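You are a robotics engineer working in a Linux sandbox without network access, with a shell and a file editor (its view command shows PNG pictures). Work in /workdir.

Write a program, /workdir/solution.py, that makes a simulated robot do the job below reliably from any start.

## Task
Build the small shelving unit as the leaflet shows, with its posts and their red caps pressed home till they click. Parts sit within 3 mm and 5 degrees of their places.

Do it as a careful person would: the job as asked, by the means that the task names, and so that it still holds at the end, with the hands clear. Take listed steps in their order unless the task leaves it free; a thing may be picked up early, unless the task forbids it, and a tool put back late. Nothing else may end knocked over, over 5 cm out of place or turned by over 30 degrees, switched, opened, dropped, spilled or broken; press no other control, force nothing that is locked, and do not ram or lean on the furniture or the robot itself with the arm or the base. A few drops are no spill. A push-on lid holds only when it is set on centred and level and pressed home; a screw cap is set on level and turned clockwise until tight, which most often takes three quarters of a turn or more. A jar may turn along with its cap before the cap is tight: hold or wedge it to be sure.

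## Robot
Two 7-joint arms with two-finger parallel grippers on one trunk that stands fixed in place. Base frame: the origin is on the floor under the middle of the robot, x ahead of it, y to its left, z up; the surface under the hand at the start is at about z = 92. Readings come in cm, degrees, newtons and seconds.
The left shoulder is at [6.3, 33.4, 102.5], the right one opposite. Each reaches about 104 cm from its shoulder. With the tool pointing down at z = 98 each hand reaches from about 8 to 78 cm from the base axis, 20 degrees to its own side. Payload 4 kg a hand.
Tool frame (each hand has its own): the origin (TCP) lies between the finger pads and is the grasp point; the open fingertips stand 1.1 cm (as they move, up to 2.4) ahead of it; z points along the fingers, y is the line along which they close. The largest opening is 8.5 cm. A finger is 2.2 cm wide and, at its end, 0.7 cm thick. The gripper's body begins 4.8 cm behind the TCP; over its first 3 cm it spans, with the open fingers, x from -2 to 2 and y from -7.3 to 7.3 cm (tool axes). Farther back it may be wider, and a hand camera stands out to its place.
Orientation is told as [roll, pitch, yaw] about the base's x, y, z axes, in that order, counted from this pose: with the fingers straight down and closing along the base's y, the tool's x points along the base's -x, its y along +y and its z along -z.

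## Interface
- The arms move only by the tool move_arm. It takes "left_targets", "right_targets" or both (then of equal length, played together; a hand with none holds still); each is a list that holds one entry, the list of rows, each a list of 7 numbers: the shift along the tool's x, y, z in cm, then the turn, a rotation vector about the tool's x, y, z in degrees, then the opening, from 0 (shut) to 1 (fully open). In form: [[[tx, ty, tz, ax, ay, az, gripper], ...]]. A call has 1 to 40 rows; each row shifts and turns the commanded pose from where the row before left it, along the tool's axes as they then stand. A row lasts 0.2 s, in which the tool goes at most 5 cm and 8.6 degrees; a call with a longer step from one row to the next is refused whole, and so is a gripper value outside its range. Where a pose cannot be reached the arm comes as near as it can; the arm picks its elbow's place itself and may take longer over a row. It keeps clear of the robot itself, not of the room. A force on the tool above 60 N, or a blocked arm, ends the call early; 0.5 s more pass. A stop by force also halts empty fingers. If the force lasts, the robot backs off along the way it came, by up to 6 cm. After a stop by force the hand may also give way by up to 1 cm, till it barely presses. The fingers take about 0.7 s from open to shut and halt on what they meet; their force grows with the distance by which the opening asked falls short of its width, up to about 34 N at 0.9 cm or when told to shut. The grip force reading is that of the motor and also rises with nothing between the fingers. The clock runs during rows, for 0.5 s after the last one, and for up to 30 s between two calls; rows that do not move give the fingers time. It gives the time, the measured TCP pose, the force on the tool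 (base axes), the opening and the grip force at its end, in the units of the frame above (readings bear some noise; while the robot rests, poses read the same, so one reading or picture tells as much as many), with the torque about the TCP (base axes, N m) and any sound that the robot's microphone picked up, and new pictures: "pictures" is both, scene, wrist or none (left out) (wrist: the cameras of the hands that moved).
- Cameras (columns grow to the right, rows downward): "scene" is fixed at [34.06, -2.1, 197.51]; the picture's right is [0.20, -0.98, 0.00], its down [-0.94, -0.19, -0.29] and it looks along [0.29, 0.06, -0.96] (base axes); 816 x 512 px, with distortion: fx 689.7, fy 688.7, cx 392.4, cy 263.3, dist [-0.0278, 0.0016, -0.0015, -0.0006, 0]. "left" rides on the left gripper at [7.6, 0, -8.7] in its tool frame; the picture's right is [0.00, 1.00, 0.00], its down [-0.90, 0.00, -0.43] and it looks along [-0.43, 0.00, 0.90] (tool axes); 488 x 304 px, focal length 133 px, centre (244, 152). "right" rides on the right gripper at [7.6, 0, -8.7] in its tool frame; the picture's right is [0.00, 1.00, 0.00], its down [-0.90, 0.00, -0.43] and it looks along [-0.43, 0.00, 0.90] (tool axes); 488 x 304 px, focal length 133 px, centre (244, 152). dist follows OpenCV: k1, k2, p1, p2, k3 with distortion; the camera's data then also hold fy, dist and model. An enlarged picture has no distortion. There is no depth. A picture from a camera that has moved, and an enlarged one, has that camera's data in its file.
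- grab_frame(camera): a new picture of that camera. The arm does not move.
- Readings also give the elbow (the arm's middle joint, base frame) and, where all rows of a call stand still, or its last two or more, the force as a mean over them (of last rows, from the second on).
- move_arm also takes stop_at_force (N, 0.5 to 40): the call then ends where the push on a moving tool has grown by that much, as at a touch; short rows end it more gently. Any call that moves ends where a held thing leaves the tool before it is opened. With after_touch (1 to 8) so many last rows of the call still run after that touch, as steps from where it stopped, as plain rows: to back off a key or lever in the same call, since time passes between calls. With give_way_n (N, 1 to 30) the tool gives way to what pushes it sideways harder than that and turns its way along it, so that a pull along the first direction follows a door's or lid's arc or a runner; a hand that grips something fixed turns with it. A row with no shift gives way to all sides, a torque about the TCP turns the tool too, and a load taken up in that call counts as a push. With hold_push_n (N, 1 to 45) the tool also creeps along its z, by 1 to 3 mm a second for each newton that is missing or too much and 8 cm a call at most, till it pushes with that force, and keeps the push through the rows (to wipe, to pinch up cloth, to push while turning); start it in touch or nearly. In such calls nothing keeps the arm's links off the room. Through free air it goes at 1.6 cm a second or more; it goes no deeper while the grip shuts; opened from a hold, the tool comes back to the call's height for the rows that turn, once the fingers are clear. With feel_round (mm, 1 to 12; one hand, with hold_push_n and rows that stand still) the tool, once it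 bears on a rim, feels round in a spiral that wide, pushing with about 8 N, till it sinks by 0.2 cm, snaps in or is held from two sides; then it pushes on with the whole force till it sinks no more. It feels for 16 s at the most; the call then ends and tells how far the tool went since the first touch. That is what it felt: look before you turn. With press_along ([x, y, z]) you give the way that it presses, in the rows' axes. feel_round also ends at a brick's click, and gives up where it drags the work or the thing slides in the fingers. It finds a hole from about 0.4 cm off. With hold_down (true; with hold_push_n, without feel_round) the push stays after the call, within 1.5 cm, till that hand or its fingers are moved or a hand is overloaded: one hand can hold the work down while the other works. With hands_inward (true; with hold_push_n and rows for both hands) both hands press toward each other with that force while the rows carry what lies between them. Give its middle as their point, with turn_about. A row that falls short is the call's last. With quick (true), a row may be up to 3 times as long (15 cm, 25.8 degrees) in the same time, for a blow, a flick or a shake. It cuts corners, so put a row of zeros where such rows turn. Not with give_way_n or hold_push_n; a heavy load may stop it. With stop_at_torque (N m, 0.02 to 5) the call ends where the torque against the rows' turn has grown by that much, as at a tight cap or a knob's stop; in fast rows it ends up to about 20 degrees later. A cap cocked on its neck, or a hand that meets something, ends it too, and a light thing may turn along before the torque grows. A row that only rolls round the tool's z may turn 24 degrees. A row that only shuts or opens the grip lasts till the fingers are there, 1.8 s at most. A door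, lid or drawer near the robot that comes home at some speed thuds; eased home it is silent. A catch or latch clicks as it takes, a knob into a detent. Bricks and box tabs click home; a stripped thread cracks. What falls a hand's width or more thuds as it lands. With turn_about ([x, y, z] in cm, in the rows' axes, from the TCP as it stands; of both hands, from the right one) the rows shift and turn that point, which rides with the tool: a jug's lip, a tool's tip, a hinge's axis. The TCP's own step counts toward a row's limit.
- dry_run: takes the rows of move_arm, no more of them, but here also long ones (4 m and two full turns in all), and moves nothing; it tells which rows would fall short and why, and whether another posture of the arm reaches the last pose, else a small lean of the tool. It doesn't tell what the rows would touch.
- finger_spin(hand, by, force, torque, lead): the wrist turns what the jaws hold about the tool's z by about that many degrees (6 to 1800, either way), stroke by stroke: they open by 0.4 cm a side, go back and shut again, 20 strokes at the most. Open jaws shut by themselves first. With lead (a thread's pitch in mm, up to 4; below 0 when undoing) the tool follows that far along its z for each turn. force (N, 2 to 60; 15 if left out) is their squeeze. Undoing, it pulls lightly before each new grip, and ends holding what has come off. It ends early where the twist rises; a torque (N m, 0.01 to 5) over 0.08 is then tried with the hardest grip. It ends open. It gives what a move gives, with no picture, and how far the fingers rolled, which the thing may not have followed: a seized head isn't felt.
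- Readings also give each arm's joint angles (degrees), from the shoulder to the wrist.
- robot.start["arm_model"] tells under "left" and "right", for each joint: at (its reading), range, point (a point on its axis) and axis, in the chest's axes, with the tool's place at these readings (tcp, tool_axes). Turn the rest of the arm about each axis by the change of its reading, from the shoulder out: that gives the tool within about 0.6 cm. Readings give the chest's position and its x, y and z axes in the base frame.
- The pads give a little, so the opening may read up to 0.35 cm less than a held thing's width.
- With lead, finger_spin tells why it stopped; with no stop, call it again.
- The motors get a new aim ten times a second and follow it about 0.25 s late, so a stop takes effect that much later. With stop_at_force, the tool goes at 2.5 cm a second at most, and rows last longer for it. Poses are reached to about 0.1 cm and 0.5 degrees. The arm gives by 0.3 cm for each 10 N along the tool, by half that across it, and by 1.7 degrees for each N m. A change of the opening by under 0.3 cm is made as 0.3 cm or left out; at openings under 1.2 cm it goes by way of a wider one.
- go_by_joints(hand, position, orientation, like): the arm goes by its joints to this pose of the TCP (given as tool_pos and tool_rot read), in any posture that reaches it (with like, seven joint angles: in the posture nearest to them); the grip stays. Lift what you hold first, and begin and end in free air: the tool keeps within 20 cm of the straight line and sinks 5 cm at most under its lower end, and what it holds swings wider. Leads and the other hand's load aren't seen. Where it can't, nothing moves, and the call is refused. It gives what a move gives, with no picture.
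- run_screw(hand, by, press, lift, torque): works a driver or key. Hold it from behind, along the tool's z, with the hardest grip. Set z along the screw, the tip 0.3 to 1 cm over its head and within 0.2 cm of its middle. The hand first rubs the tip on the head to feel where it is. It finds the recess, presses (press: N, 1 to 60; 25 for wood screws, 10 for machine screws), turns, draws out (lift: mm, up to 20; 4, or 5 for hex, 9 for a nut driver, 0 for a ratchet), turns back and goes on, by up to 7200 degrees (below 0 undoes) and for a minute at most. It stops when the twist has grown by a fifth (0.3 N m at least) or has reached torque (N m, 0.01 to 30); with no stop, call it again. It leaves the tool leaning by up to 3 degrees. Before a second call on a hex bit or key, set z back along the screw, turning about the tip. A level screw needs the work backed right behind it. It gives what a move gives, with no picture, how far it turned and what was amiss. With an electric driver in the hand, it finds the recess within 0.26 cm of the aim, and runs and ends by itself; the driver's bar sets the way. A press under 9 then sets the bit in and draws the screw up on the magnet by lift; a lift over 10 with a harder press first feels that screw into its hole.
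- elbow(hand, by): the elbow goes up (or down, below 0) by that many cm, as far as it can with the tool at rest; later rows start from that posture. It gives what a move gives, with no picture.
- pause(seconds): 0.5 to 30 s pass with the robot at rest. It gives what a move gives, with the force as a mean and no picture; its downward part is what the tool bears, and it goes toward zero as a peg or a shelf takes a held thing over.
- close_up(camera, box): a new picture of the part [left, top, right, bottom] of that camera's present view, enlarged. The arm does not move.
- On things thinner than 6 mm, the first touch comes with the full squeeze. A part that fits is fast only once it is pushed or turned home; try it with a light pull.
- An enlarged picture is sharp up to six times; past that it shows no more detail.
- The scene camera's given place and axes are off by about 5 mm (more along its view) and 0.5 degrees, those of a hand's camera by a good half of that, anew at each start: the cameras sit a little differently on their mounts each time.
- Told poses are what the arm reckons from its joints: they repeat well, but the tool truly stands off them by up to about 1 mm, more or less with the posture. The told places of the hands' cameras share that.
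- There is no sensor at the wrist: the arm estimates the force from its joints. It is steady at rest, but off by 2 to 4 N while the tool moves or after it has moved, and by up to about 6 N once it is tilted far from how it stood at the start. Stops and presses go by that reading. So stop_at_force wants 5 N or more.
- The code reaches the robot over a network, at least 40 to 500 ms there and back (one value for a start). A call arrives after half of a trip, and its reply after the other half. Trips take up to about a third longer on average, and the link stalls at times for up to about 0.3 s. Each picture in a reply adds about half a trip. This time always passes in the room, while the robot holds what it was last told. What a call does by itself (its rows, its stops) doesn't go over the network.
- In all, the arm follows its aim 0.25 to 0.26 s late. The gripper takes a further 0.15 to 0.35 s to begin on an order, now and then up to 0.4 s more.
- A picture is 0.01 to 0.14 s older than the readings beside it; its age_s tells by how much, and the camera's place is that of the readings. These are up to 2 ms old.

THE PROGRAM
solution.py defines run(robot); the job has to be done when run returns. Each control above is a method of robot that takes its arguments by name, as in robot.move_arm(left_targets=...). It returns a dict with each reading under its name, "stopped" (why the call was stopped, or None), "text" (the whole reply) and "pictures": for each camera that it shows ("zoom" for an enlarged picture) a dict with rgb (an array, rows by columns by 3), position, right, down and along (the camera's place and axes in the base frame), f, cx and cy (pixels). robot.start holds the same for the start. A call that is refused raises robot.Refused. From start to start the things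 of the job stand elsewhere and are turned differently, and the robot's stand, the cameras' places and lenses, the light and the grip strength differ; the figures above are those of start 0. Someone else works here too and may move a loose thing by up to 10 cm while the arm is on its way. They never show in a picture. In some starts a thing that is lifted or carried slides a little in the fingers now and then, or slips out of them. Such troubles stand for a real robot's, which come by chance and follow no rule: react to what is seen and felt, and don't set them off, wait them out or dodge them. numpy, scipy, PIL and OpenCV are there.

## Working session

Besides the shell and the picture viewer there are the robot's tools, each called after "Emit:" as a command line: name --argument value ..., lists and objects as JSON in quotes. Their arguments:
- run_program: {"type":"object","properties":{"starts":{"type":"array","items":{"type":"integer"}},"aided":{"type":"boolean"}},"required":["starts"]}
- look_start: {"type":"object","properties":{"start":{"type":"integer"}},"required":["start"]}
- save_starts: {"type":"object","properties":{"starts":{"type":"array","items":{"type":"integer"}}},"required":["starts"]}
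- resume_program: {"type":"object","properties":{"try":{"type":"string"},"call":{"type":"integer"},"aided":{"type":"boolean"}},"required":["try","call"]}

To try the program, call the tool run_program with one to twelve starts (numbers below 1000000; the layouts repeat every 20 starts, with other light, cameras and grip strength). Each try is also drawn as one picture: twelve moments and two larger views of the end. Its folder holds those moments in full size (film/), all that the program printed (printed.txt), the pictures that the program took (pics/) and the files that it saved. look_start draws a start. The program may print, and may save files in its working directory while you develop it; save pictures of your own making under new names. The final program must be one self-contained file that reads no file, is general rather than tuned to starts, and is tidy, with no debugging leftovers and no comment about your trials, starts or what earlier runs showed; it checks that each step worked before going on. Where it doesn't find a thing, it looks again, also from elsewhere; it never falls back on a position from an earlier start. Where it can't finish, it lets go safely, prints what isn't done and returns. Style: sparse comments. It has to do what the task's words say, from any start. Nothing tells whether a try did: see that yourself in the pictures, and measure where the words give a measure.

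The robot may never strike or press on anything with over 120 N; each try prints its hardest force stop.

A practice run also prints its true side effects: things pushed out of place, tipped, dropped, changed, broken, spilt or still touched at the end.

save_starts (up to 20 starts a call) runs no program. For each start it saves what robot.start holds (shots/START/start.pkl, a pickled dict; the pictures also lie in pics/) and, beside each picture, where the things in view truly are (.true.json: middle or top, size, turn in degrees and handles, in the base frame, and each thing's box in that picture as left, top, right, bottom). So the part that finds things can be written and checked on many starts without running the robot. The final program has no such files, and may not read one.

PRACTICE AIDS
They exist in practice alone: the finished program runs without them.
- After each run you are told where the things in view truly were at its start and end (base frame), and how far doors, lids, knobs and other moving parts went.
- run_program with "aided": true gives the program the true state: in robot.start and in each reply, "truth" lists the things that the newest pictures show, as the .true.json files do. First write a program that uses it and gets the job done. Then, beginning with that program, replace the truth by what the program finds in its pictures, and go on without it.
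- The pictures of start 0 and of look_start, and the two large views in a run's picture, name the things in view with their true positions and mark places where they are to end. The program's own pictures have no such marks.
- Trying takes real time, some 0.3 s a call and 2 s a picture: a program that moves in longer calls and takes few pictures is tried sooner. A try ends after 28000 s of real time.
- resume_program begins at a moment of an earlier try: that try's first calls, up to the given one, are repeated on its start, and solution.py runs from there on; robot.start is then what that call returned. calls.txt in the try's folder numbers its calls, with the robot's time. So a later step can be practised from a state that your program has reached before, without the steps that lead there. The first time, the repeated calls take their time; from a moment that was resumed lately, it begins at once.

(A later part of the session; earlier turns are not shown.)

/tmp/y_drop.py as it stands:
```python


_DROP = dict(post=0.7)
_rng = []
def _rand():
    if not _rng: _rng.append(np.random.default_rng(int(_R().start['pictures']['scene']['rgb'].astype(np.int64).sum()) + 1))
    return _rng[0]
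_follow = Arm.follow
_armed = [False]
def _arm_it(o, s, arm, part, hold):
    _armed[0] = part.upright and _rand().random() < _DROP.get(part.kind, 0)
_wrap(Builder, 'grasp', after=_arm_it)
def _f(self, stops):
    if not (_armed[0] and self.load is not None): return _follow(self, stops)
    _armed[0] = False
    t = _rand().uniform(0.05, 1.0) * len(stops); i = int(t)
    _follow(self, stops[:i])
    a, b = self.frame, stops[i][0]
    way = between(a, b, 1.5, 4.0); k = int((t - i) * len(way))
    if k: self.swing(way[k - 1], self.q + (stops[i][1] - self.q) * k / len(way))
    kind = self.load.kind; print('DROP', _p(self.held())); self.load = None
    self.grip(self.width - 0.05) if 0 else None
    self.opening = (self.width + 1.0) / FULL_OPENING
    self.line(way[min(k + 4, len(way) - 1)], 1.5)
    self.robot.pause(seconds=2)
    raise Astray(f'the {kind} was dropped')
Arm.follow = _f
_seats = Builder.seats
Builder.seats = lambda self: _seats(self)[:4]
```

```bash
cd /workdir/dev; cat d_scene.py
```

```text
KIT = {"shelf": 2, "long spacer": 4, "short spacer": 4, "cap": 4, "post": 4}
STANDS = {"post": "holder", "short spacer": "peg", "long spacer": "peg"}
SURE = {"base": 0.4, "stack": 0.2, "leaflet": 0.2, "shelf": 0.32, "holder": 0.24, "post": 0.22,
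        "short spacer": 0.3, "long spacer": 0.3, "cap": 0.3}
SURE_NEARBY = {"shelf": 0.33, "post": 0.38, "short spacer": 0.36, "long spacer": 0.36, "cap": 0.42}


def table_top(level):
    return Solid(pose([58, 5, level - 10]), (66, 130, 10))


def spots(floor, step, rise=0.0, margin=0.0):
    """Points all over the top of a flat solid."""
    x, y, z = floor.size
    return apply(floor.frame, box_points((margin - x / 2, margin - y / 2, z + rise), (x / 2 - margin, y / 2 - margin, z + rise), step))


def yaws(start, stop, step, first=np.eye(3)):
    return [turn("z", angle) @ first for angle in np.arange(start, stop, step)]


def looseness(part, shift):
    """A spread of so much along each of the part's axes, with turns that move its ends about as far."""
    if part.kind == "shelf":
        return np.array([1, 1, 1, 7, 5, 4]) * shift
    angle = np.degrees(1 / (part.height / 2 + 1.5))
    return np.array([1, 1, 1, angle, angle, 0]) * shift


class Scene:
    """What is known to be on the table."""

    def __init__(self):
        self.board = self.base = None
        self.fixed, self.loose, self.built = [], [], []

    @property
    def level(self):
        return self.base.foot[2]

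    @property
    def parts(self):
        return [self.base] + self.fixed + self.loose + self.built

    def solids(self, without=()):
        if self.base is None:
            return [Solid(pose([60, 0, TABLE_Z - 10]), (300, 300, 10)), Solid(pose([80, 0, TABLE_Z]), (70, 300, 21.5))]
        table = Solid(pose([60, 0, self.level - BOARD_THICKNESS - 10]), (300, 300, 10))
        return [table, self.board] + [solid for part in self.parts if part not in without for solid in part.solids()]

    def floors(self):
        plates = [part.solids()[0] for part in self.parts if part.kind in ("base", "shelf") and part.upright]
        return [table_top(self.level - BOARD_THICKNESS), self.board] + plates

    def find_base(self, views):
        frames = poses(spots(table_top(TABLE_Z), 2.5, 1.0), yaws(0, 180, 12))
        base, score = search("base", views, frames, 1.2, (1.2, 1.2, 0.8, 0, 0, 5), 3)[0]
        if score < SURE["base"]:
            return False
        self.set_base(base, views)
        frames = poses(spots(self.board, 2.5), yaws(-60, 61, 10))
        leaflet, score = search("leaflet", views, frames, 1.5, (1.5, 1.5, 0, 0, 0, 5), 2)[0]
        self.fixed = [leaflet] if score > SURE["leaflet"] else []
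        return True

    def set_base(self, base, views):
        """Also outlines the board, as the patch of wood at the level of the base."""
        self.base = base
        x, y = np.meshgrid(np.arange(20, 105, 0.25), np.arange(-65, 75, 0.25))
        points = np.dstack([x, y, np.full_like(x, self.level)])
        wood = np.fmin.reduce([view.at("wood", points) for view in views]) > 0.5
        labels = ndimage.label(ndimage.binary_opening(wood, iterations=2))[0]
        patch = labels == np.argmax(np.bincount(labels.ravel(), labels.ravel() > 0))
        middle, size, angle = cv2.minAreaRect(points[patch][:, :2].astype(np.float32))
        self.board = Solid(pose([*middle, self.level - 3], turn("z", angle)), (size[0] + 0.25, size[1] + 0.25, 3))
        for part in self.fixed + self.loose:
            part.frame[2, 3] = self.level

    def sight_stack(self, views, play):
        """Where the base with all that is built on it is seen, by how much that differs, and the score."""
        riders = [part for part in self.built if part.kind == "post"] + self.built[4:][-4:]
        seen, score = refine(self.base, views, (play, play, 0, 0, 0, 4 * play), 0.06, 30, riders=riders)
        return seen, seen.offset(self.base), score

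    def move_stack(self, base):
        for part in self.built:
            part.frame = base.frame @ np.linalg.inv(self.base.frame) @ part.frame
        self.base = base

    def is_free(self, kind, frames):
        """Whether a part could be in these poses; it may be on a stand or threaded on a post."""
        core = Part(kind, np.eye(4)).core() @ frames[:, :3, :3].transpose(0, 2, 1) + frames[:, None, :3, 3]
        mates = ("holder",) if kind == "post" else ("peg", "post")
        return clearance(core, self.solids([part for part in self.fixed + self.built if part.kind in mates]), 1.0) > 0.2

    def missing(self, kind):
        return KIT[kind] - sum(part.kind == kind for part in self.loose + self.built)

    def standing(self, kind, views):
        """Places where parts of the kind seem to stand on the board, with their scores."""
        if kind == "shelf":
            frames, blur, spread = poses(spots(self.board, 2.5), yaws(0, 180, 12)), 1.0, (1.2, 1.2, 0.5, 0, 0, 5)
        else:
            frames, blur, spread = poses(spots(self.board, 1.0)), 0.5, (0.5, 0.5, 0, 0, 0, 0)
        frames = frames[self.is_free(kind, frames)]
        found = search("holder" if kind == "post" else kind, views, frames, blur, spread, self.missing(kind) + 3)
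        if kind == "post":
            found = [refine(Part(kind, holder.frame), views, (0.2, 0.2, 0, 0, 0, 0), 0.08)
                     for holder, score in found if score > SURE["holder"]]
        for part, _ in found:
            part.frame[2, 3] = self.level
        return [(part, score) for part, score in found if score > SURE[kind]]

    def find_kit(self, views):
        for kind in filter(self.missing, KIT):
            for part, _ in self.standing(kind, views):
                if self.missing(kind) and self.is_free(kind, part.frame[None])[0]:
                    self.loose.append(part)
        return not any(map(self.missing, KIT))

    def add_stands(self):
        self.fixed += [Part(STANDS[part.kind], part.frame.copy()) for part in self.loose if part.kind in STANDS]

    def forget_gone(self, views):
        for part in list(self.loose):
            seen = sum(view.covers(part.kind, part.frame[None])[0] for view in views)
            if seen > 1 and refine(part, views, looseness(part, 0.15), 0.08, 20)[1] < SURE[part.kind]:
                self.loose.remove(part)

    def fallen_poses(self, kind, views):
        """Poses on any floor in which a coloured part would be where its colour is seen."""
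        radius, length = ROUND[kind]
        frames = []
        for floor in self.floors():
            for rise, rotations in ((length / 2, [np.eye(3)]), (radius, yaws(0, 180, 15, LYING))):
                points = spots(floor, 0.8, rise)
                colour = np.fmax.reduce([view.at(COLOURS[kind], points[None])[0] for view in views])
                frames.append(poses(points[colour > 0.5], rotations) @ pose(-UP * length / 2))
        return np.vstack(frames)

    def fallen_posts(self, views):
        """Bars in single pictures, each with its ends at all heights along their lines of sight."""
        radius, length = ROUND["post"]
        table = table_top(self.level + radius)
        lattice = box_points((0, -75, -75), (0, 75, 75), (1, 0.6, 3.0))
        flat = np.vstack([pose(table.frame[:3, 3] + UP * 10, rotation) @ poses(lattice) for rotation in yaws(0, 180, 3.6, LYING)])
        flat = flat[table.distance(middles("post", flat) - UP) < 0]
        rises = box_points((-1.2, -1.2, -2), (17, 17, 2), (0.6, 0.6, 2))
        rises = rises[rises[:, :2].min(1) < 7]
        frames = []
        for view in views:
            eye = view.frame[:3, 3]
            for bar, _ in search("post", [view], flat, 0.25, (0, 0.3, 2, 1.5, 0, 0), 3, novelty):
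                ends = apply(bar.frame, [UP * 0, UP * length])
                ends = ends + (eye - ends) * rises[:, :2, None] / (eye[2] - table.top)
                axes = unit(ends[:, 1] - ends[:, 0])
                feet = ends.mean(1) + axes * (rises[:, 2:] - length / 2)
                frames.append(poses(feet))
                frames[-1][:, :3, :3] = along(axes)
        return np.vstack(frames)

    def fallen_shelves(self, seat):
        """Poses flat on the table, propped up on something, and caught on the posts."""
        tilts = [turn("xy", angles) for angles in itertools.product((-24, -12, 0, 12, 24), repeat=2)]
        caught = seat.frame @ poses(box_points((-4, -4, 0), (4, 4, 16), 2.0), [a @ b for a in yaws(-12, 13, 12) for b in tilts])
        propped = [a @ b for a in yaws(0, 180, 12) for b in (turn("x", 16), turn("x", -16), turn("y", 10), turn("y", -10))]
        return np.vstack([poses(spots(self.floors()[0], 2.5), yaws(0, 180, 12)), poses(spots(self.board, 2.5, 1.5), propped), caught])

    def guesses(self, kind, views, seat):
        """Where a missing part may be, likeliest first; the slower searches run only when they are asked for."""
        views = [view.without([part for part in self.loose + self.built if part.kind == kind != "shelf"]) for view in views]
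        if kind == seat.kind and rate(kind, views, seat.frame[None], 0.2)[0] > 0.7 * SURE[kind]:
            yield seat
        if kind in ("post", "shelf"):
            yield from (part for part, _ in self.standing(kind, views))
        if kind == "shelf":
            frames, blur = self.fallen_shelves(seat), 1.0
        else:
            frames, blur = (self.fallen_posts(views), 0.25) if kind == "post" else (self.fallen_poses(kind, views), 0.4)
        frames = frames[self.is_free(kind, frames)]
        found = search(kind, views, frames, blur, looseness(Part(kind, np.eye(4)), blur), self.missing(kind) + 2, novelty)
        yield from (part for part, score in found if score > 0.4 * SURE[kind])

    def identify(self, part, views):
        """The pose near the given one that fits the views best, and its score; a cap may be any way up."""
        guesses = [part]
        if part.kind == "cap":
            guesses += [Part.around("cap", part.middle, axis) for axis in [UP, -UP] + [spin[0] for spin in yaws(0, 360, 45)]]
        spread = looseness(part, 0.4) * (1, 1, 3 if part.kind == "post" else 1, 1, 1, 1)
        seen, score = max((refine(guess, views, spread, effort=30) for guess in guesses), key=lambda pair: pair[1])
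        return self.settle(seen), score

    def settle(self, part):
        """Puts the part exactly on the floor that it seems to lie or stand on."""
        x, y, z = part.middle
        tops = [floor.top for floor in self.floors() if floor.top < z and floor.distance(np.array([x, y, floor.top - 0.1])) < 0]
        top = max(tops, default=self.level - BOARD_THICKNESS)
        if part.kind == "shelf":
            heading = np.degrees(np.arctan2(part.frame[1, 0], part.frame[0, 0]))
            rests = [Part("shelf", pose([x, y, top], turn("z", heading)))]
        else:
            axis = part.axis if part.kind == "cap" else part.axis * np.copysign(1, part.axis[2])
            part = Part.around(part.kind, part.middle, axis)
            rests = [Part.around(part.kind, np.array([x, y, top + ROUND[part.kind][0]]), unit(axis * (1, 1, 0) + 1e-9)),
                     Part.around(part.kind, np.array([x, y, top + part.height / 2]), np.copysign(UP, axis[2]))]
        return next((rest for rest in rests if rest.offset(part) < 0.4), part)

    def clearings(self, kind):
        """Free places on the board where a part can be laid down, the roomiest first."""
        radius = ROUND[kind][0]
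        points = spots(self.board, 1.5, radius, 3.5)
        body = Part.around(kind, 0 * UP, np.array([0, 1.0, 0])).core()
        space = points[:, None] + np.vstack([body, ring(3, 8, 6), ring(4, 16, 6)])
        merit = clearance(space, self.solids()[2:], 6.0) - 0.04 * np.linalg.norm(points[:, :2], axis=1)
        for _ in range(4):
            best = points[np.argmax(merit)]
            merit[np.linalg.norm(points - best, axis=1) < 10] = -99
            yield from (Part(kind, Part.around(kind, best, axis).frame, True) for axis in np.array([[0, 1.0, 0], [0, -1, 0]]))
```

```bash
cd /workdir/dev; sed -n 1,300p e_build.py
```

```text
STEPS = (("post", 0.8), ("short spacer", 3.0), ("shelf", 7.5), ("long spacer", 9.7), ("shelf", 16.2), ("cap", 18.6))
SNAPPING = ("post", "cap")
POST_TOP = PLATE[2] + ROUND["post"][1]
HEADROOM, SEATED = 3.0, 0.55
TRUNK = Solid(pose(), (28, 48, 170))

# Places of the left hand (x, y, z, heading, tilt); those of the right hand are their mirror images.
PARK = (36, 46, 126, 0, 15)
LOOKS = ((34, 36, 122, 0, 15), (50, 32, 122, 0, 25), (64, 30, 122, -70, 25), (50, 8, 122, 0, 25), (34, 12, 122, 0, 15))
FURTHER_LOOKS = ((56, 44, 124, 10, 10), (58, 4, 126, -30, 10), (56, 30, 112, -80, 60), (42, 10, 108, -10, 65), (50, 30, 122, -140, 20))

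# Directions (heading, tilt) from which the left hand looks at a thing.
BASE_LOOKS = ((-10, 15), (-80, 35), (10, 50), (-70, 12))
CLOSE_LOOKS = ((-80, 40), (-10, 15), (10, 50), (70, 40), (-45, 45), (40, 20), (-120, 35), (120, 35), (0, 70))

# How far a held part may have shifted and turned along its own axes.
PLAY_IN_HAND = {"short spacer": (0.3, 0.05, 0.6, 0, 2, 0), "long spacer": (0.3, 0.05, 0.6, 0, 2, 0),
                "cap": (0.3, 0.05, 0.3, 0, 0, 0), "shelf": (0.5, 0.15, 0.6, 2, 3, 1)}


@dataclass
class Hold:
    """A way to grip a part: the tool's pose in the part's frame, openings of the fingers, and how far it may sag."""
    tool: np.ndarray
    width: float
    approach: float
    release: float
    sag: float = 0.0

    def sweep(self, kind):
        """Points that the held part may take up, in the tool frame."""
        points = Part(kind, np.linalg.inv(self.tool)).points()
        return np.vstack([points @ turn("y", angle).T for angle in np.arange(0, self.sag + 1, 20)])


def end_for_end(length):
    return pose(UP * length, turn("x", 180))


def holds(kind):
    """Ways to grip a part, the best first."""
    if kind == "shelf":
        return [Hold(pose([1.3 * side, -CORNERS[0, 1], 3.05], hand_rotation(90 - 90 * side, 15)), 2 * RAIL_RADIUS, 2.5, 2.5)
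                for side in (1, -1)]
    radius, length = ROUND[kind]

    def across(angle, height, depth, spare):
        rotation = hand_rotation(0, angle)
        sag = angle if abs(height - length / 2) > 4 else 0
        return Hold(pose(UP * height - rotation[:, 2] * depth, rotation), 2 * radius, 2 * radius + spare, 2 * radius + 1, sag)

    def at_tips(angle, height):
        """The fingers reach only so far past the axis that the part can lie on a floor."""
        reach = (radius - 0.12 - FINGER_WIDTH / 2 * np.cos(np.radians(angle))) / np.sin(np.radians(angle))
        return across(angle, height, finger_tip(2 * radius) - reach, 1.1)

    standing, lying = {"post": ((60, 9.5, 0.6), [*itertools.product((80, 86, 68, 56), (11, 9.5, 13, 7.5)),
                                                (80, 15), (80, 17.5), (60, 15), (60, 17.5), (40, 17.8)]),
                       "short spacer": ((60, 3.3, 0.6), ((65, 3.1), (78, 3.3), (86, 3.3), (55, 2.9))),
                       "long spacer": ((55, 5.0, 0.6), itertools.product((65, 78, 86), (5.0, 3.2))),
                       "cap": ((40, 1.92, 1.1), ((78, 1.5), (86, 1.4), (68, 1.5), (58, 1.4)))}[kind]
    ways = [across(*standing, 2.0)] + [at_tips(*hold) for hold in lying]
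    if kind != "post":
        by_ends = pose([0.2 - finger_tip(length), 0, length / 2], LYING @ turn("z", 90))
        ways.append(Hold(by_ends, length, length + 1.6, length + 1.6))
    if kind == "cap":
        ways += [Hold(end_for_end(length) @ way.tool, way.width, way.approach, way.release) for way in ways[1:]]
    return ways


def twins(part):
    """The poses in which the part would look the same."""
    if part.kind == "shelf":
        return part.frame @ poses([np.zeros(3)], yaws(0, 360, 180))
    frames = [part.frame] + [part.frame @ end_for_end(part.height)] * part.reversible
    return np.vstack([frame @ poses([np.zeros(3)], yaws(0, 360, 10)) for frame in frames])


def station(arm, x, y, z, heading, tilt):
    return pose([x, y * arm.outward, z], hand_rotation(heading * arm.outward, tilt))


def facing(point, heading, tilt, distance):
    """The tool pose from which the camera sees the point clear of the fingers."""
    rotation = hand_rotation(heading, tilt)
    return pose(point - rotation @ (unit(np.array([-0.2, 0, 1])) * distance + CAMERA[:3, 3]), rotation)


def pictures_of(arm, part, margin, masked=True):
    if part.kind == "post":
        ends = apply(part.frame, np.outer([0, 0.55, 1], UP * part.height))
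        return [arm.look(half, margin + 0.6, masked) for half in (ends[:2], ends[1:])]
    return [arm.look(part.points(), margin, masked)]


class Builder:
    def __init__(self, robot):
        self.arms = [Arm(robot, side) for side in ("left", "right")]
        self.scene = Scene()
        self.active = None
        self.first_views = []

    # Moving about

    def obstacles(self, arm):
        return self.scene.solids() + [solid for other in self.arms if other is not arm for solid in other.resting]

    def try_travel(self, arm, plans):
        for _ in range(4 if plans else 0):
            plan = arm.travel(plans, self.obstacles(arm))
            if plan:
                return plan
            arm.lift(5.0)
        return None

    def travel(self, arm, plans):
        plan = self.try_travel(arm, plans)
        if plan is None:
            raise Trouble(f"the {arm.side} arm finds no clear way")
        return plan

    def reaches(self, arm, frame):
        """Goes to the pose if it is free and in reach."""
        solids = self.obstacles(arm)
        free = clearance(apply(frame, arm.outline()), solids + [TRUNK]) > 2
        return bool(free and self.try_travel(arm, arm.plans([[frame]], solids)))

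    def rise(self, arm, unseen=()):
        """Straight up, till the hand and its load are clear of everything."""
        heights = np.arange(0, 31, 1.5)
        room = clearance(apply(arm.frame, arm.outline()) + heights[:, None, None] * UP, [*self.scene.solids(), *unseen], HEADROOM)
        if room[0] < HEADROOM:
            arm.lift(heights[np.argmax(room)], 1.5)

    def park(self, arm):
        self.rise(arm)
        self.reaches(arm, station(arm, *PARK))
        arm.resting = arm.solids()

    def use(self, arm):
        """Only one arm is over the work at a time."""
        if self.active not in (None, arm):
            self.park(self.active)
        self.active = arm

    def free_arms(self):
        return [arm for arm in sorted(self.arms, key=lambda arm: arm is not self.active) if arm.load is None]

    # Looking

    def survey(self, stations):
        views = []
        for arm in self.free_arms():
            self.use(arm)
            views += [arm.view(PICTURE * (0.5, 0.335), 0.5, 35) for place in stations if self.reaches(arm, station(arm, *place))]
        for view, earlier in itertools.product(views, self.first_views):
            if np.linalg.norm(view.told - earlier.told) < 2:
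                view.earlier = earlier
        return views

    def look_round(self, arm, points, middle, distance, directions, count, blocking=()):
        """Pictures of the points from so many of the directions as are open."""
        self.use(arm)
        views = []
        for heading, tilt in directions:
            frame = facing(middle, heading * arm.outward, tilt, distance)
            sight = np.linspace(middle, (frame @ CAMERA)[:3, 3], 30)[3:]
            if len(views) < count and clearance(sight, blocking) > 0.3 and self.reaches(arm, frame):
                views.append(arm.look(points, 2.3))
        return views

    def prepare(self):
        scene = self.scene
        for arm in self.arms:
            self.park(arm)
        views = self.survey(LOOKS)
        self.first_views = list(views)
        if not (scene.find_base(views) and scene.find_kit(views)):
            views += self.survey(FURTHER_LOOKS)
            if scene.base is None and not scene.find_base(views):
                raise Trouble("the base can't be found")
            scene.find_kit(views)
        scene.add_stands()
        mouths = apply(scene.base.frame, CORNERS + UP * SOCKET_TOP)
        close = [view for arm in self.free_arms() for view in self.look_round(arm, mouths, mouths.mean(0), 22, BASE_LOOKS, 4)]
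        base, marks = calibrate(scene.base, close + views, self.arms)
        if marks < 16:
            raise Trouble("the sockets of the base can't be made out")
        scene.set_base(base, views)

    def stack_points(self):
        return np.vstack([part.core() for part in [self.scene.base] + self.scene.built])

    def stack_is_there(self, arm, tolerance):
        _, shift, score = self.scene.sight_stack([arm.look(self.stack_points(), 2.0)], 0.3)
        return shift < tolerance and score > SURE["stack"]

    def find_stack(self):
        """Measures anew where the base stands; returns the pictures."""
        scene = self.scene
        for play in (0.8, 4.0):
            points = self.stack_points()
            views = self.look_round(self.free_arms()[0], points, scene.base.foot + UP * 8, 30 + 2 * play, CLOSE_LOOKS, 3)
            seen, shift, score = scene.sight_stack(views, play)
            if score > SURE["stack"]:
                if shift > 0.15:
                    scene.move_stack(seen)
                return views
        raise Trouble("the base can't be found")

    def examine(self, guess):
        """Looks at a place from nearby, and lists the part as loose if it is there."""
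        scene = self.scene
        arm = self.active if abs(guess.middle[1]) < 12 else self.arms[int(guess.middle[1] < 0)]
        others = scene.solids()
        scene.loose.append(guess)
        views = self.look_round(arm, guess.points(), guess.middle, 30 if guess.kind == "shelf" else 26, CLOSE_LOOKS, 3, others)
        scene.loose.remove(guess)
        part, score = scene.identify(guess, views)
        known = [other for other in scene.loose + scene.built if other.kind == part.kind]
        if score > SURE_NEARBY[part.kind] and all(part.offset(other) > 1 for other in known):
            scene.loose.append(part)

    def take_stock(self, seat):
        """Forgets loose parts that have gone and looks for all that are missing."""
        scene, views = self.scene, []
        for stations in (LOOKS, FURTHER_LOOKS):
            views += self.survey(stations)
            if stations is LOOKS:
                _, shift, score = scene.sight_stack(views, 0.8)
                if shift > 0.5 or score < SURE["stack"]:
                    self.find_stack()
                scene.forget_gone(views)
            for kind in filter(scene.missing, KIT):
                for guess in scene.guesses(kind, views, self.seated(seat)):
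                    self.examine(guess)
                    if not scene.missing(kind):
                        break
            if not scene.missing(seat.kind):
                return

    # Planning a grip

    def shafts(self, part, hold, picking):
        """Free upright ways of the hand to the part, and their costs: each is in, out, and down to the grip."""
        own = [other for other in self.scene.parts if other is part or part.kind in ROUND and other.kind in ROUND
               and part.upright and np.linalg.norm((other.foot - part.foot)[:2]) < 0.6]
        tools = twins(part) @ hold.tool
        tools = tools[(tools[:, 2, 2] < 0.1) & (tools[:, 0, 2] > -0.6) & ((np.abs(tools[:, 2, 1]) < 0.2) | (part.kind == "shelf"))]
        others, all_but_part = self.scene.solids(own), self.scene.solids([part])
        pieces = hand_pieces(hold.approach if picking else hold.release)
        pads, body = np.vstack(pieces[:2] + hand_pieces(hold.width)[:2]), np.vstack(pieces[2:])
        lifts = np.arange(0, 31, 1.5)[:, None, None] * UP
        paths, costs = [], []
        for tool in tools:
            tight = clearance(apply(tool, pads) + lifts[:8] + UP * 0.2, others, 1.0).min()
            room = clearance(apply(tool, body) + lifts, others, HEADROOM).min() if tight > 0.2 else 0
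            if room < 0.4:
                continue
            hand = apply(tool, np.vstack(pieces)[::2]) + lifts
            clear = clearance(hand, all_but_part, 5.0)
            empty = np.flatnonzero((clear >= 5.0) & (clearance(hand, part.solids(), HEADROOM) >= HEADROOM))
            carried = clearance(apply(tool, hold.sweep(part.kind)) + lifts, all_but_part, HEADROOM)
            loaded = np.flatnonzero(np.minimum(clear, carried) >= HEADROOM)
            if len(empty) and len(loaded):
                tops = [1.5 * empty[0], 1.5 * loaded[0]][::1 if picking else -1]
                paths.append([shifted(tool, UP * height) for height in (*tops, *np.linspace(max(tops), 0, 5))])
                costs.append((HEADROOM - room) ** 2 + 10 * max(0, 0.5 - tight))
        return paths, costs

    def plans(self, arm, shafts):
        paths, costs = shafts
        return arm.plans(paths, self.obstacles(arm), costs) if paths else []

    def best_arm(self, part, *shafts):
        """The least cost at which one arm can follow all the shafts, and that arm."""
        options = [(np.inf, None)]
        for arm in self.arms:
            best = [plan.cost for shaft in shafts for plan in self.plans(arm, shaft)[:1]]
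            if len(best) == len(shafts):
                across = max(0, -arm.outward * part.middle[1])
                options.append((sum(best) + 0.2 * across + 1.5 * (arm is not self.active), arm))
        return min(options, key=lambda option: option[0])

    def choose(self, part, goals):
        """An arm, a hold and the first of the goals to which the part can be carried with them, or None."""
        ways, picks = holds(part.kind), {}
        for goal in goals:
            least, choice = np.inf, None
            for i, hold in enumerate(ways):
                if i not in picks:
                    picks[i] = self.shafts(part, hold, True)
                if picks[i][0] and not (hold.sag and goal.upright):
                    cost, arm = self.best_arm(part, picks[i], self.shafts(goal, hold, False))
                    if cost + 3 * bool(i) < least:
                        least, choice = cost + 3 * bool(i), (arm, hold, goal)
                if least < 9:
                    break
```

```bash
cd /workdir/dev; sed -n 300,560p e_build.py
```

```text
                    break
            if choice:
                return choice
        return None

    # Handling parts

    def recheck(self, arm, part, play):
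        """Looks at a loose part once more; returns by how much its place had to be corrected."""
        if part.keyed and part.axis[2] < -0.97:
            return 0
        if part.kind == "shelf" or abs(part.axis[2]) > 0.97:
            free = (1, 1, 0, 0, 0, 1)
        else:
            free = (0, 1, part.kind != "post", 1, 0, 0)
        views = pictures_of(arm, part, 3 * play)
        seen, score = refine(part, views, looseness(part, play) * free)
        tipped = part.kind == "cap" and score < 0.6 and angle_between(self.scene.identify(seen, views)[0].axis, seen.axis) > 40
        if score < SURE[part.kind] or tipped:
            self.scene.loose.remove(part)
            raise Astray(f"the {part.kind} is not where it was")
        shift = seen.offset(part)
        part.frame = seen.frame
        return shift

    def grasp(self, arm, part, hold):
        """Picks the part up and lifts it clear."""
        self.use(arm)
        arm.grip(hold.approach)
        for _ in range(3):
            plan = self.travel(arm, self.plans(arm, self.shafts(part, hold, True)))
            way_in, way_out = (frame[2, 3] - plan.path[-1][2, 3] for frame in plan.path[:2])
            tool = np.linalg.inv(part.frame) @ plan.path[-1]
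            if self.recheck(arm, part, 0.5) > 0.8:
                continue
            arm.trim(shifted(part.frame @ tool, UP * way_in))
            arm.lift(-way_in, 0.5, stop_at_force=10)
            if (arm.frame - part.frame @ tool)[2, 3] < 0.35 and self.recheck(arm, part, 0.3) < 0.6:
                arm.trim(part.frame @ tool, 0.3)
                arm.grip(0)
                if -0.35 < arm.width - hold.width < 0.2:
                    self.scene.loose.remove(part)
                    arm.load, arm.hold, arm.source = Part(part.kind, np.linalg.inv(hold.tool)), hold, part
                    return arm.lift(way_out)
                arm.grip(hold.approach)
            arm.lift(plan.path[0][2, 3] - arm.aim[2, 3])
        self.scene.loose.remove(part)
        raise Astray(f"the {part.kind} can't be gripped")

    def measure_load(self, arm):
        """Sees how the part has slid in the fingers."""
        arm.load = Part(arm.load.kind, np.linalg.inv(arm.hold.tool))
        part = arm.held()
        if part.kind == "post":
            # Only its top shows well, so that is sought against two backgrounds. The socket takes out a slight lean.
            slides = box_points((0, -0.2, -3), (0, 0.2, 1.5), 0.04)
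            scores, start = -0.06 * np.abs(slides[:, 2]), arm.aim
            for angle in (5, 0):
                arm.line(start @ arm.load.frame @ pose(UP * angle / 5, turn("z", angle)) @ arm.hold.tool)
                view = arm.look(apply(arm.held().frame, np.outer([-4.5, 2], UP) + UP * part.height), 1.0, False)
                scores += post_ends(view, arm.held().frame @ poses(slides))
            arm.load.frame = arm.load.frame @ pose(slides[np.argmax(scores)] * UP)
        else:
            seen, score = refine(part, pictures_of(arm, part, 1.5, part.kind == "shelf"), PLAY_IN_HAND[part.kind], stiffness=0.004)
            if score > SURE[part.kind]:
                arm.load.frame = np.linalg.inv(arm.frame) @ seen.frame

    def approach(self, arm, goal):
        """Carries the load to over the goal; returns the load's pose there and the height for the way out."""
        self.use(arm)
        plan = self.travel(arm, self.plans(arm, self.shafts(goal, arm.hold, False)))
        return plan.path[-1] @ np.linalg.inv(arm.hold.tool), plan.path[1][2, 3]

    def lower(self, arm, target, mouth):
        """Lowers the load, threading it at the mouth's height over the target; tells whether it came to rest there."""
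        def above(height):
            return shifted(target @ np.linalg.inv(arm.load.frame), UP * height)

        def height():
            return arm.held().foot[2] - target[2, 3]

        def on_line():
            return np.linalg.norm((arm.held().foot - target[:3, 3])[:2]) < 0.9

        low, high = (-2.5, mouth - 0.7) if arm.load.kind == "post" else (-0.9, SEATED)
        arm.trim(above(mouth + 1.5), 1.5)
        arm.trim(above(mouth + 1.0))
        arm.lift(low - mouth - 1.3, 0.5, stop_at_force=10)
        if height() > max(SEATED, mouth - 0.7):
            arm.push_down(12, feel_round=6)
        for _ in range(6):
            before = height()
            if SEATED < before < mouth - 0.7 and on_line():
                arm.push_down(12, give_way_n=4)
            if before - height() < 0.3:
                break
        return low < height() < high and on_line()

    def let_go(self, arm, height):
        arm.load = None
        arm.grip(arm.hold.release)
        arm.lift(height - arm.aim[2, 3])

    def put_down(self, arm, spot):
        self.rise(arm)
        target, way_out = self.approach(arm, spot)
        self.lower(arm, target, ROUND[STANDS[spot.kind]][1] if spot.kind in STANDS and spot.upright else 0)
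        self.let_go(arm, way_out)
        self.scene.loose.append(Part(spot.kind, spot.frame, arm.source.keyed))

    def place(self, arm, seat):
        """Brings the load to its seat and lets go of it."""
        mouth = (SOCKET_TOP if seat.kind == "post" else POST_TOP) - seat.foot[2]
        for attempt in range(3):
            if attempt:
                self.rise(arm)
                self.find_stack()
            target, way_out = self.approach(arm, self.seated(seat))
            self.measure_load(arm)
            if not self.lower(arm, target, mouth):
                continue
            self.press(arm, seat, (20, 28))
            if attempt or not self.awaits_click(seat) or self.stack_is_there(arm, 1.0):
                return self.let_go(arm, way_out)
        self.put_down(arm, arm.source)
        raise Astray(f"the {seat.kind} won't go into its place")

    def touch(self, part, tools):
        """Sets the shut fingertips on the part, in one of these poses; returns the arm and the way it took."""
        for tool in tools:
            shafts = self.shafts(part, Hold(tool, 0, 0, 0), True)
            arm = self.best_arm(part, shafts)[1]
            if arm:
                self.use(arm)
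                arm.grip(0)
                plan = self.travel(arm, self.plans(arm, shafts))
                arm.trim(plan.path[0])
                arm.line(shifted(plan.path[-1], -UP * 1.0), 0.5, stop_at_force=6)
                return arm, plan
        raise Trouble(f"the {part.kind} is out of reach")

    def press_home(self, part):
        """Presses on the top of a part for which the grip was too weak."""
        lower_edge = pose([FINGER_WIDTH / 2, 0, -finger_tip(0)])
        arm, plan = self.touch(part, [pose(UP * part.height, hand_rotation(0, tilt)) @ lower_edge for tilt in (15, 35, 50)])
        if arm.stopped:
            self.press(arm, part, (24, 33))
        arm.line(plan.path[0])

    def press(self, arm, part, forces):
        """Ever harder till it clicks, unless the hand slides."""
        start = arm.frame[2, 3]
        for force in forces:
            if self.awaits_click(part) and arm.frame[2, 3] > start - 0.9:
                arm.push_down(force)

    def awaits_click(self, part):
        return part.kind in SNAPPING and not any(arm.clicked for arm in self.arms)

    # The job

    def seated(self, seat):
        return Part(seat.kind, self.scene.base.frame @ seat.frame, True)

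    def seats(self):
        """The places of the parts on the base, in the leaflet's order and the far corners first."""
        corners = sorted(CORNERS, key=lambda corner: -apply(self.scene.base.frame, corner) @ (3, 1, 0))
        return [Part(kind, pose(corner + UP * level))
                for kind, level in STEPS for corner in ([np.zeros(3)] if kind == "shelf" else corners)]

    def confirm(self, part):
        """Checks that the part that was just let go is in its place and that the base has stayed put."""
        def is_seen(views):
            return rate(part.kind, views, part.frame[None], 0.15)[0] > 0.8 * SURE[part.kind]

        if not (self.stack_is_there(self.active, 0.4) and is_seen(pictures_of(self.active, part, 1.5))):
            if not is_seen(self.find_stack()):
                self.scene.built.remove(part)
                raise Astray(f"the {part.kind} is not in its place")

    def bring(self, seat):
        """Takes one step toward filling the seat; tells whether a part is in it then."""
        goal = self.seated(seat)
        parts = sorted((part for part in self.scene.loose if part.kind == seat.kind),
                       key=lambda part: (part.upright, np.linalg.norm(part.middle - goal.middle)))
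        for part in parts:
            if part.offset(goal) < (1.0 if seat.kind in SNAPPING else 0.5):
                self.scene.loose.remove(part)
                return True
        for part in parts:
            clearings = self.scene.clearings(part.kind) if part.kind in ROUND else ()
            choice = self.choose(part, itertools.chain([goal], clearings))
            if choice:
                arm, hold, place = choice
                self.grasp(arm, part, hold)
                self.place(arm, seat) if place is goal else self.put_down(arm, place)
                return place is goal
        raise Astray(f"no {seat.kind} is in reach")

    def fill(self, seat):
        """Fits a part, and starts over whenever one goes astray."""
        scene = self.scene
        for arm in self.arms:
            arm.clicked = False
        for _ in range(10):
            try:
                if not self.bring(seat):
                    continue
                part = self.seated(seat)
                scene.built.append(part)
                self.confirm(part)
                if self.awaits_click(part):
                    self.press_home(part)
                if not self.awaits_click(part):
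                    return
                scene.built.remove(part)
                if part.kind == "cap":
                    raise Trouble("the cap doesn't click")
                print("The post doesn't click; turning it end for end.")
                scene.loose.append(Part(part.kind, part.frame @ end_for_end(part.height), True))
            except Astray as news:
                print(f"Looking round again: {news}.")
                self.active.grip(max(self.active.width, 3.0))
                self.rise(self.active, [Solid(pose(scene.base.foot), (100, POST_TOP))])
                self.take_stock(seat)
        raise Trouble(f"no {seat.kind} could be brought to its place")

    def build(self):
        self.prepare()
        for seat in self.seats():
            self.fill(seat)

    def finish(self):
        """Puts back whatever is still held and takes the hands away."""
        for arm in self.arms:
            if arm.load is not None:
                self.put_down(arm, arm.source)
        if self.active:
            self.park(self.active)


def run(robot):
    builder = Builder(robot)
    for step in (builder.build, builder.finish):
        try:
            step()
        except Exception as trouble:
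            print(f"Stopped: {trouble}.")
    undone = Counter(KIT) - Counter(part.kind for part in builder.scene.built)
    if undone:
        print("Not done, still to be fitted:", ", ".join(f"{count} x {kind}" for kind, count in undone.items()))
    else:
        print("The shelving unit is built.")
```

```bash
cd /workdir/dev; cat z_log.py y_drop.py tv.py show.py ed.py fake.py; cat /tmp/t33.py /tmp/t32.py
```

```text
import pickle as _pickle, time as _time, traceback as _tb
np.set_printoptions(precision=2, suppress=True, linewidth=200)
_out = open('moves.txt', 'w'); _print = print
def note(*a):
    _print(*a, file=_out, flush=True)
def print(*a):
    note(*a); _print(*a)
class _Logger:
    def __init__(self, robot):
        self._r = robot; self.start = robot.start; self.Refused = robot.Refused; self.log = []; self.n = 0; self.tag=''; self.last=robot.start; self.events=[]
    def __getattr__(self, name):
        f = getattr(self._r, name)
        def call(**kw):
            self.n += 1
            try:
                o = f(**kw)
            except self._r.Refused as e:
                note('  #%d REFUSED' % self.n, name, str(e)[:200]); raise
            if 'time' in o: self.last = {k: v for k, v in o.items() if k not in ('pictures', 'text')}
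            if name in ('move_arm', 'go_by_joints', 'pause'):
                s = kw.get('hand') or ('left' if 'left_targets' in kw else 'right')
                extra = [l[:90].replace('stopped in row','STOP').replace(' hand): the','') for l in o['text'].split('\n') if not l.startswith(('left_', 'right_', 'chest', 'time', 'left joints', 'right joints'))]
                opts = {k: v for k, v in kw.items() if k in ('stop_at_force', 'hold_push_n', 'give_way_n', 'feel_round')}
                note('  #%d %.0fs %s %s' % (self.n, o['time'], name[:2], s[0]), o[s + '_tool_pos'], o[s + '_tool_rot'], 'F', o[s + '_contact_force'], 'w', o[s + '_grip_width'], o[s + '_gripper_force'],
                      ('dq %.0f' % np.abs(np.array(kw['like']) - o[s + '_joint angles']).max()) if 'like' in kw else '', opts or '', extra or '')
            for cam, p in (o.get('pictures') or {}).items():
                if o.get('truth') and _B: _truth[:] = o['truth']
                self.log.append(dict(n=self.n, tag=self.tag, camera=kw.get('camera', cam), pic=p, state=self.last, truth=o.get('truth')))
            return o
        return call
_B = []; _truth = []
def _R(): return _B[0].arms[0].robot
_NAMES = {"post": "steel post", "cap": "post cap", "shelf": "basket shelf", "short spacer": "short spacer", "long spacer": "long spacer"}
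def _err(part):
    T = [t for t in _truth if t['name'] == _NAMES[part.kind]]
    if not T: return ''
    t = min(T, key=lambda t: np.linalg.norm(t['centre'] - part.middle))
    return 'ERR %s tilt %s/%.0f' % ((part.middle - t['centre']).round(2), t['tilt'], angle_between(part.axis, UP))
def _p(part): return '%s %s ax %s' % (part.kind, part.middle.round(2), part.axis.round(2))
def _wrap(cls, name, before=None, after=None):
    f = getattr(cls, name)
    def g(self, *a, **k):
        if before: before(self, *a, **k)
        out = f(self, *a, **k)
        if after: after(out, self, *a, **k)
        return out
    setattr(cls, name, g)
def _snap(what, **k):
    S = _B[0].scene
    _R().events.append(dict(what=what, n=_R().n, scene=_pickle.dumps(dict(base=S.base.frame, board=(S.board.frame, S.board.size), **{n: [(p.kind, p.frame) for p in getattr(S, n)] for n in ('fixed', 'loose', 'built')})), **k))
_wrap(Builder, '__init__', after=lambda o, s, r: _B.append(s))
_refine = refine
def refine(part, views, spread, *a, **k):
    seen, score = _refine(part, views, spread, *a, **k)
    if not a and 'effort' not in k and part.kind in _NAMES: note('refine', 'in hand' if _B[0].active.load is not None else '', _p(seen), 'moved', (seen.middle - part.middle).round(2), 'turned %.1f score %.2f' % (angle_between(seen.axis, part.axis), score), _err(seen))
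    return seen, score
def _stock0(self, seat):
    _R().grab_frame(camera='scene'); _snap('stock', kind=seat.kind, seat=seat.frame)
    print('TRUTH', [(t['centre'], t['tilt'], t['yaw']) for t in _truth if t['name'] == _NAMES[seat.kind] and (t['tilt'] > 3 or seat.kind == 'shelf')])
_wrap(Builder, 'take_stock', _stock0, lambda o, s, seat: print('FOUND', [(p.middle.round(1).tolist(), round(angle_between(p.axis, UP))) for p in s.scene.loose if p.kind == seat.kind and (not p.upright or seat.kind == 'shelf')], 'missing', s.scene.missing(seat.kind), 'cpu %.0f' % _time.process_time()))
def _fill0(self, seat): note('=== FILL', seat.kind, seat.foot.round(2)); _R().tag = seat.kind
_wrap(Builder, 'fill', _fill0)
_wrap(Builder, 'examine', lambda s, g: (note('examine', _p(g), _err(g)), _snap('examine', kind=g.kind, frame=g.frame)))
_wrap(Scene, 'identify', after=lambda o, s, p, v: note('identify', _p(o[0]), 'score %.2f' % o[1], len(v), 'views', _err(o[0])))
_wrap(Scene, 'sight_stack', after=lambda o, s, v, play: note('sight_stack', o[0].foot.round(2), 'shift %.2f score %.2f' % o[1:], len(v), 'views'))
_wrap(Scene, 'move_stack', lambda s, b: print('MOVE STACK', s.base.foot.round(2), b.foot.round(2), '%.2f' % b.offset(s.base)))
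_wrap(Builder, 'lower', after=lambda o, s, arm, t, m: (note if o else print)('lower', arm.load.kind, o, (arm.held().foot - t[:3, 3]).round(2)))
_wrap(Builder, 'measure_load', after=lambda o, s, arm: note('load slid', (arm.hold.tool @ arm.load.frame)[:3, 3].round(2)))
_wrap(Builder, 'grasp', lambda s, arm, part, hold: (note if part.upright else print)('grasp', arm.side, _p(part), 'hold', hold.tool[:3, 3].round(2), hold.tool[:3, 2].round(2), _err(part)))
_wrap(Builder, 'put_down', lambda s, arm, spot: print('put_down', _p(spot)))
_wrap(Builder, 'press_home', after=lambda o, s, part: print('press_home', _p(part), 'clicked', not s.awaits_click(part)))
_wrap(Builder, 'place', after=lambda o, s, arm, seat: (print if s.awaits_click(seat) else note)('placed', seat.kind, 'clicked', not s.awaits_click(seat)))
_rate = rate
def rate(kind, views, frames, blur):
    out = _rate(kind, views, frames, blur)
    if blur == 0.15: note('rate', kind, '%.2f' % out.max())
    return out
for _n in ('build', 'finish'):
    def _mk(f):
        def g(self):
            try: return f(self)
            except Exception: print(_tb.format_exc()[-900:]); raise
        return g
    setattr(Builder, _n, _mk(getattr(Builder, _n)))
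_run = run
def run(robot):
    r = _Logger(robot); t = _time.process_time()
    try:
        _run(r)
    finally:
        print('cpu', round(_time.process_time() - t), 'pictures', len(r.log), 'calls', r.n)
        _pickle.dump(dict(start=robot.start, log=r.log, events=r.events, mounts={a.side: a.mount for a in _B[0].arms}, base=_B[0].scene.base.frame), open('log.pkl', 'wb'))


_DROP = dict(KINDS)
_rng = []
def _rand():
    if not _rng: _rng.append(np.random.default_rng(int(_R().start['pictures']['scene']['rgb'].astype(np.int64).sum()) + SEED))
    return _rng[0]
_follow = Arm.follow
_armed = [False]
def _arm_it(o, s, arm, part, hold):
    _armed[0] = part.upright and _rand().random() < _DROP.get(part.kind, 0)
_wrap(Builder, 'grasp', after=_arm_it)
def _f(self, stops):
    if not (_armed[0] and self.load is not None): return _follow(self, stops)
    _armed[0] = False
    t = _rand().uniform(0.05, 1.0) * len(stops); i = int(t)
    _follow(self, stops[:i])
    a, b = self.frame, stops[i][0]
    way = between(a, b, 1.5, 4.0); k = int((t - i) * len(way))
    if k: self.swing(way[k - 1], self.q + (stops[i][1] - self.q) * k / len(way))
    kind = self.load.kind; print('DROP', _p(self.held())); self.load = None
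    self.grip(self.width - 0.05) if 0 else None
    self.opening = (self.width + 1.0) / FULL_OPENING
    self.line(way[min(k + 4, len(way) - 1)], 1.5)
    self.robot.pause(seconds=2)
    raise Astray(f'the {kind} was dropped')
Arm.follow = _f
_seats = Builder.seats
Builder.seats = lambda self: _seats(self)[:LAST]
"""offline helpers: exec the modules and wrap logged pictures"""
import sys, pickle, time
sys.path.insert(0,'/workdir/dev')
for f in ('a_geom','b_motion','c_vision','d_scene','e_build'): exec(compile(open(f'/workdir/dev/{f}.py').read(),f,'exec'))
from show import load, grid, label
np.set_printoptions(precision=2,suppress=True,linewidth=200)
class FA:
    def __init__(s,side): s.side=side; s.mount=np.zeros(6)
def mkview(e,arms,masked=True,dist=None):
    a=arms[e['camera']]; st=e['state']; sd=a.side
    a.frame=pose(st[sd+'_tool_pos'],turn('xyz',st[sd+'_tool_rot'])@DOWN_TOOL); a.width=st[sd+'_grip_width']
    v=View(e['pic'],a,dist or {'survey':35,'calib':22,'lost':35,'top':30,'hover':15,'at':12,'near':12}.get(e['tag'].split()[-1],20),masked); v.tool=a.frame; v.e=e; return v
def draw(v,parts,scale=1,gamma=0.7,mask=True):
    im=(255*(v.rgb/255)**gamma).astype(np.uint8)
    if mask: im[v.hidden>0]=im[v.hidden>0]*0.7+np.array([60,0,60])
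    im=cv2.resize(im,None,fx=scale,fy=scale,interpolation=cv2.INTER_CUBIC)
    for p in parts:
        eye=apply(np.linalg.inv(p.frame),v.frame[:3,3])[None]
        for f,l in outline(p.kind,eye):
            for s in l[0]:
                q=(v.project(apply(p.frame,s))+0.5)*scale-0.5
                if np.abs(q).max()<5000: cv2.polylines(im,[(q*16).astype(np.int32)],False,(0,255,0) if f!='dark' else (255,0,255),1,cv2.LINE_AA,4)
    return im
note=print
def restore(S,ev):
    d=pickle.loads(ev['scene']); S.base=Part('base',d['base']); S.board=Solid(*d['board'])
    for n in('fixed','loose','built'): setattr(S,n,[Part(*p) for p in d[n]])
    return S
import pickle, sys, numpy as np, cv2
def load(run):
    return pickle.load(open(f'/workdir/runs/{run}/log.pkl','rb'))
def grid(ims, cols=3, size=(488,304), out='/workdir/pics/m.png'):
    ims=[cv2.resize(i,size,interpolation=cv2.INTER_AREA if i.shape[1]>size[0] else cv2.INTER_CUBIC) for i in ims]
    while len(ims)%cols: ims.append(ims[0]*0)
    cv2.imwrite(out,np.vstack([np.hstack(ims[i:i+cols]) for i in range(0,len(ims),cols)])[...,::-1])
def label(im,t):
    im=np.ascontiguousarray(im).copy(); cv2.putText(im,t,(4,14),0,0.5,(0,255,0)); return im
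if __name__=='__main__':
    L=load(sys.argv[1])['log']
    ns=[int(a) for a in sys.argv[2:]]
    if not ns: print([(e['n'],e['tag']) for e in L])
    else: grid([label(e['pic']['rgb'],f"{e['n']} {e['tag']}") for e in L if e['n'] in ns])
def sub(f,a,b,n=1):
    s=open('/workdir/dev/'+f).read(); assert s.count(a)>=1,(f,a); open('/workdir/dev/'+f,'w').write(s.replace(a,b) if n==0 else s.replace(a,b,n))
def cut(f,a,b,new):
    s=open('/workdir/dev/'+f).read(); i=s.index(a); j=s.index(b,i); open('/workdir/dev/'+f,'w').write(s[:i]+new+s[j:])
e='e_build.py'
"""kinematic stand-in for the robot with stubbed vision: exercises the planner and the flow"""
import pickle, sys, time, numpy as np
from scipy.spatial.transform import Rotation
for f in ('a_geom','b_motion','c_vision','d_scene','e_build'): exec(compile(open(f'/workdir/dev/{f}.py').read(),f,'exec'))
np.set_printoptions(precision=1,suppress=True,linewidth=200)
YS=(-11,-17.2,-23.4,-29.6)
def stock(S):
    S.base=Part('base',pose([62,8,93.2],turn('z',90))); S.board=Solid(pose([72.9,7.8,90.2]),(49,84.7,3))
    S.fixed=[Part('leaflet',pose([76.8,7.9,93.2]))]
    S.loose=[Part(k,pose([x,y,93.2])) for k,x in (("post",73.5),("long spacer",66.5),("short spacer",59.5),("cap",53)) for y in YS]+[Part('shelf',pose([63,y,93.2])) for y in (28.1,43.1)]
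    return True
Scene.find_base=lambda S,v: stock(S); Scene.find_kit=lambda S,v: True; Scene.set_base=lambda S,b,v: None
def calibrate(base,views,arms): return base,40
def refine(part,*a,**k): return part,0.65
def rate(kind,views,frames,blur): return np.full(len(frames),0.5*(kind!='post top'))
class FV: told=np.eye(4)
Arm.view=lambda *a,**k: FV()
class Fake:
    class Refused(Exception): pass
    def __init__(s,start=6):
        s.start=pickle.load(open(f'/workdir/shots/{start}/start.pkl','rb')); s.st={k:v for k,v in s.start.items() if k!='pictures'}; s.st['text']=''
        s.ch={n:Chain(s.start,n) for n in('left','right')}; s.n=0; s.swings=0; s.width=0; s.snap=True
    def set(s,n,F,q):
        s.n+=1; s.st[n+'_tool_pos']=np.round(F[:3,3],2).tolist(); s.st[n+'_tool_rot']=np.round(Rotation.from_matrix(F[:3,:3]@DOWN_TOOL).as_euler('xyz',degrees=True),2).tolist(); s.st[n+'_joint angles']=q.tolist()
    def move_arm(s,**kw):
        n='left' if 'left_targets' in kw else 'right'
        F=pose(s.st[n+'_tool_pos'],turn('xyz',s.st[n+'_tool_rot'])@DOWN_TOOL); q=np.array([s.st[n+'_joint angles']])
        for r in kw[n+'_targets'][0]:
            F=nudged(F,np.r_[r[:3],np.radians(r[3:6])]); q,_=s.ch[n].solve(q,F,3)
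        if 'stop_at_force' in kw and getattr(s,'B').active.load is not None and len(kw[n+'_targets'][0])<40: F=shifted(F,UP*1.2)
        s.st['text']='heard snap' if 'hold_push_n' in kw and (s.snap or s.B.active.load is None) else ''
        s.st[n+'_grip_width']=(r[6]*8.5 or s.width); s.set(n,F,q[0]); return dict(s.st)
    def go_by_joints(s,hand,position,orientation,like):
        s.swings+=1; s.st['text']=''; s.set(hand,pose(position,turn('xyz',orientation)@DOWN_TOOL),np.array(like)); return dict(s.st)
def setup(start=6,verbose=True):
    R=Fake(start); B=R.B=Builder(R); t=time.time(); B.prepare()
    if verbose: print('prepare',R.n,round(time.time()-t))
    _t=Builder.travel
    def travel(self,arm,plans):
        n=R.swings; m=R.n; p=_t(self,arm,plans); z=p.path[-1][:3,2]
        if verbose: print('   ',arm.side[0],'legs',R.swings-n,'lifts',R.n-m-R.swings+n,'cost %.1f'%p.cost,'at',p.path[-1][:3,3],'head %.0f'%np.degrees(np.arctan2(z[1],z[0])),'tops',[round(f[2,3]-p.path[-1][2,3],1).item() for f in p.path[:2]],end=';')
        return p
    Builder.travel=travel
    _g=Builder.grasp
    def grasp(self,arm,part,hold): R.width=hold.width; _g(self,arm,part,hold); 
    Builder.grasp=grasp
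    return R,B
if __name__=='__main__':
    R,B=setup(int(sys.argv[1]) if len(sys.argv)>1 else 6); R.snap=len(sys.argv)<3
    for seat in B.seats():
        t=time.time(); print(seat.kind[:5],end=''); B.fill(seat); print(' %.1fs'%(time.time()-t))
    B.finish(); print(R.n)
import sys; args=sys.argv[1:]; sys.argv=sys.argv[:1]; __name__='x'
exec(open('/workdir/dev/fake.py').read())
sys.path.insert(0,'/workdir/dev'); from show import load
src=open('/workdir/dev/tv.py').read(); exec(src[src.index('def restore'):])
R,B=setup(6,False)
h=holds('post')[-2]; print(h.sag, h.sweep('post').min(0), h.sweep('post').max(0))
for run in args:
    D=load(run); seat=None
    for ev in D['events']:
        if ev['what']=='stock': seat=Part(ev['kind'],ev['seat']); continue
        part=Part(ev['kind'],ev['frame'])
        if part.upright: continue
        S=restore(B.scene,ev); part=S.settle(part); S.loose.append(part); goal=B.seated(seat); t=time.time()
        c=B.choose(part,itertools.chain([goal],S.clearings(part.kind)))
        print(run,part.middle,part.axis,'->',c and (c[0].side,c[1].tool[:3,3],c[1].tool[:3,2],c[2] is goal,c[2].middle,c[2].axis),round(time.time()-t))
import sys; sys.argv=sys.argv[:1]; __name__='x'
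exec(open('/workdir/dev/fake.py').read())
R,B=setup(6,False); S=B.scene
for seat in B.seats()[:4]:
    S.loose.remove([p for p in S.loose if p.kind=='post'][0])
    goal=B.seated(seat); part=Part('post',goal.frame@end_for_end(19),True); S.loose.append(part)
    t=time.time(); c=B.choose(part,itertools.chain([goal],S.clearings('post')))
    print(goal.foot,c and (c[0].side,c[1].tool[:3,3],c[1].tool[:3,2],c[2] is goal,c[2].middle,c[2].axis),round(time.time()-t))
    if c:
        for pk,p in ((True,part),(False,c[2])): print('   ',[(round(pl.cost,1),pl.path[-1][:3,2].round(2),pl.path[-1][:3,0].round(2)) for pl in B.plans(c[0],B.shafts(p,c[1],pk))[:1]])
    S.loose.remove(part); S.built.append(goal)
```

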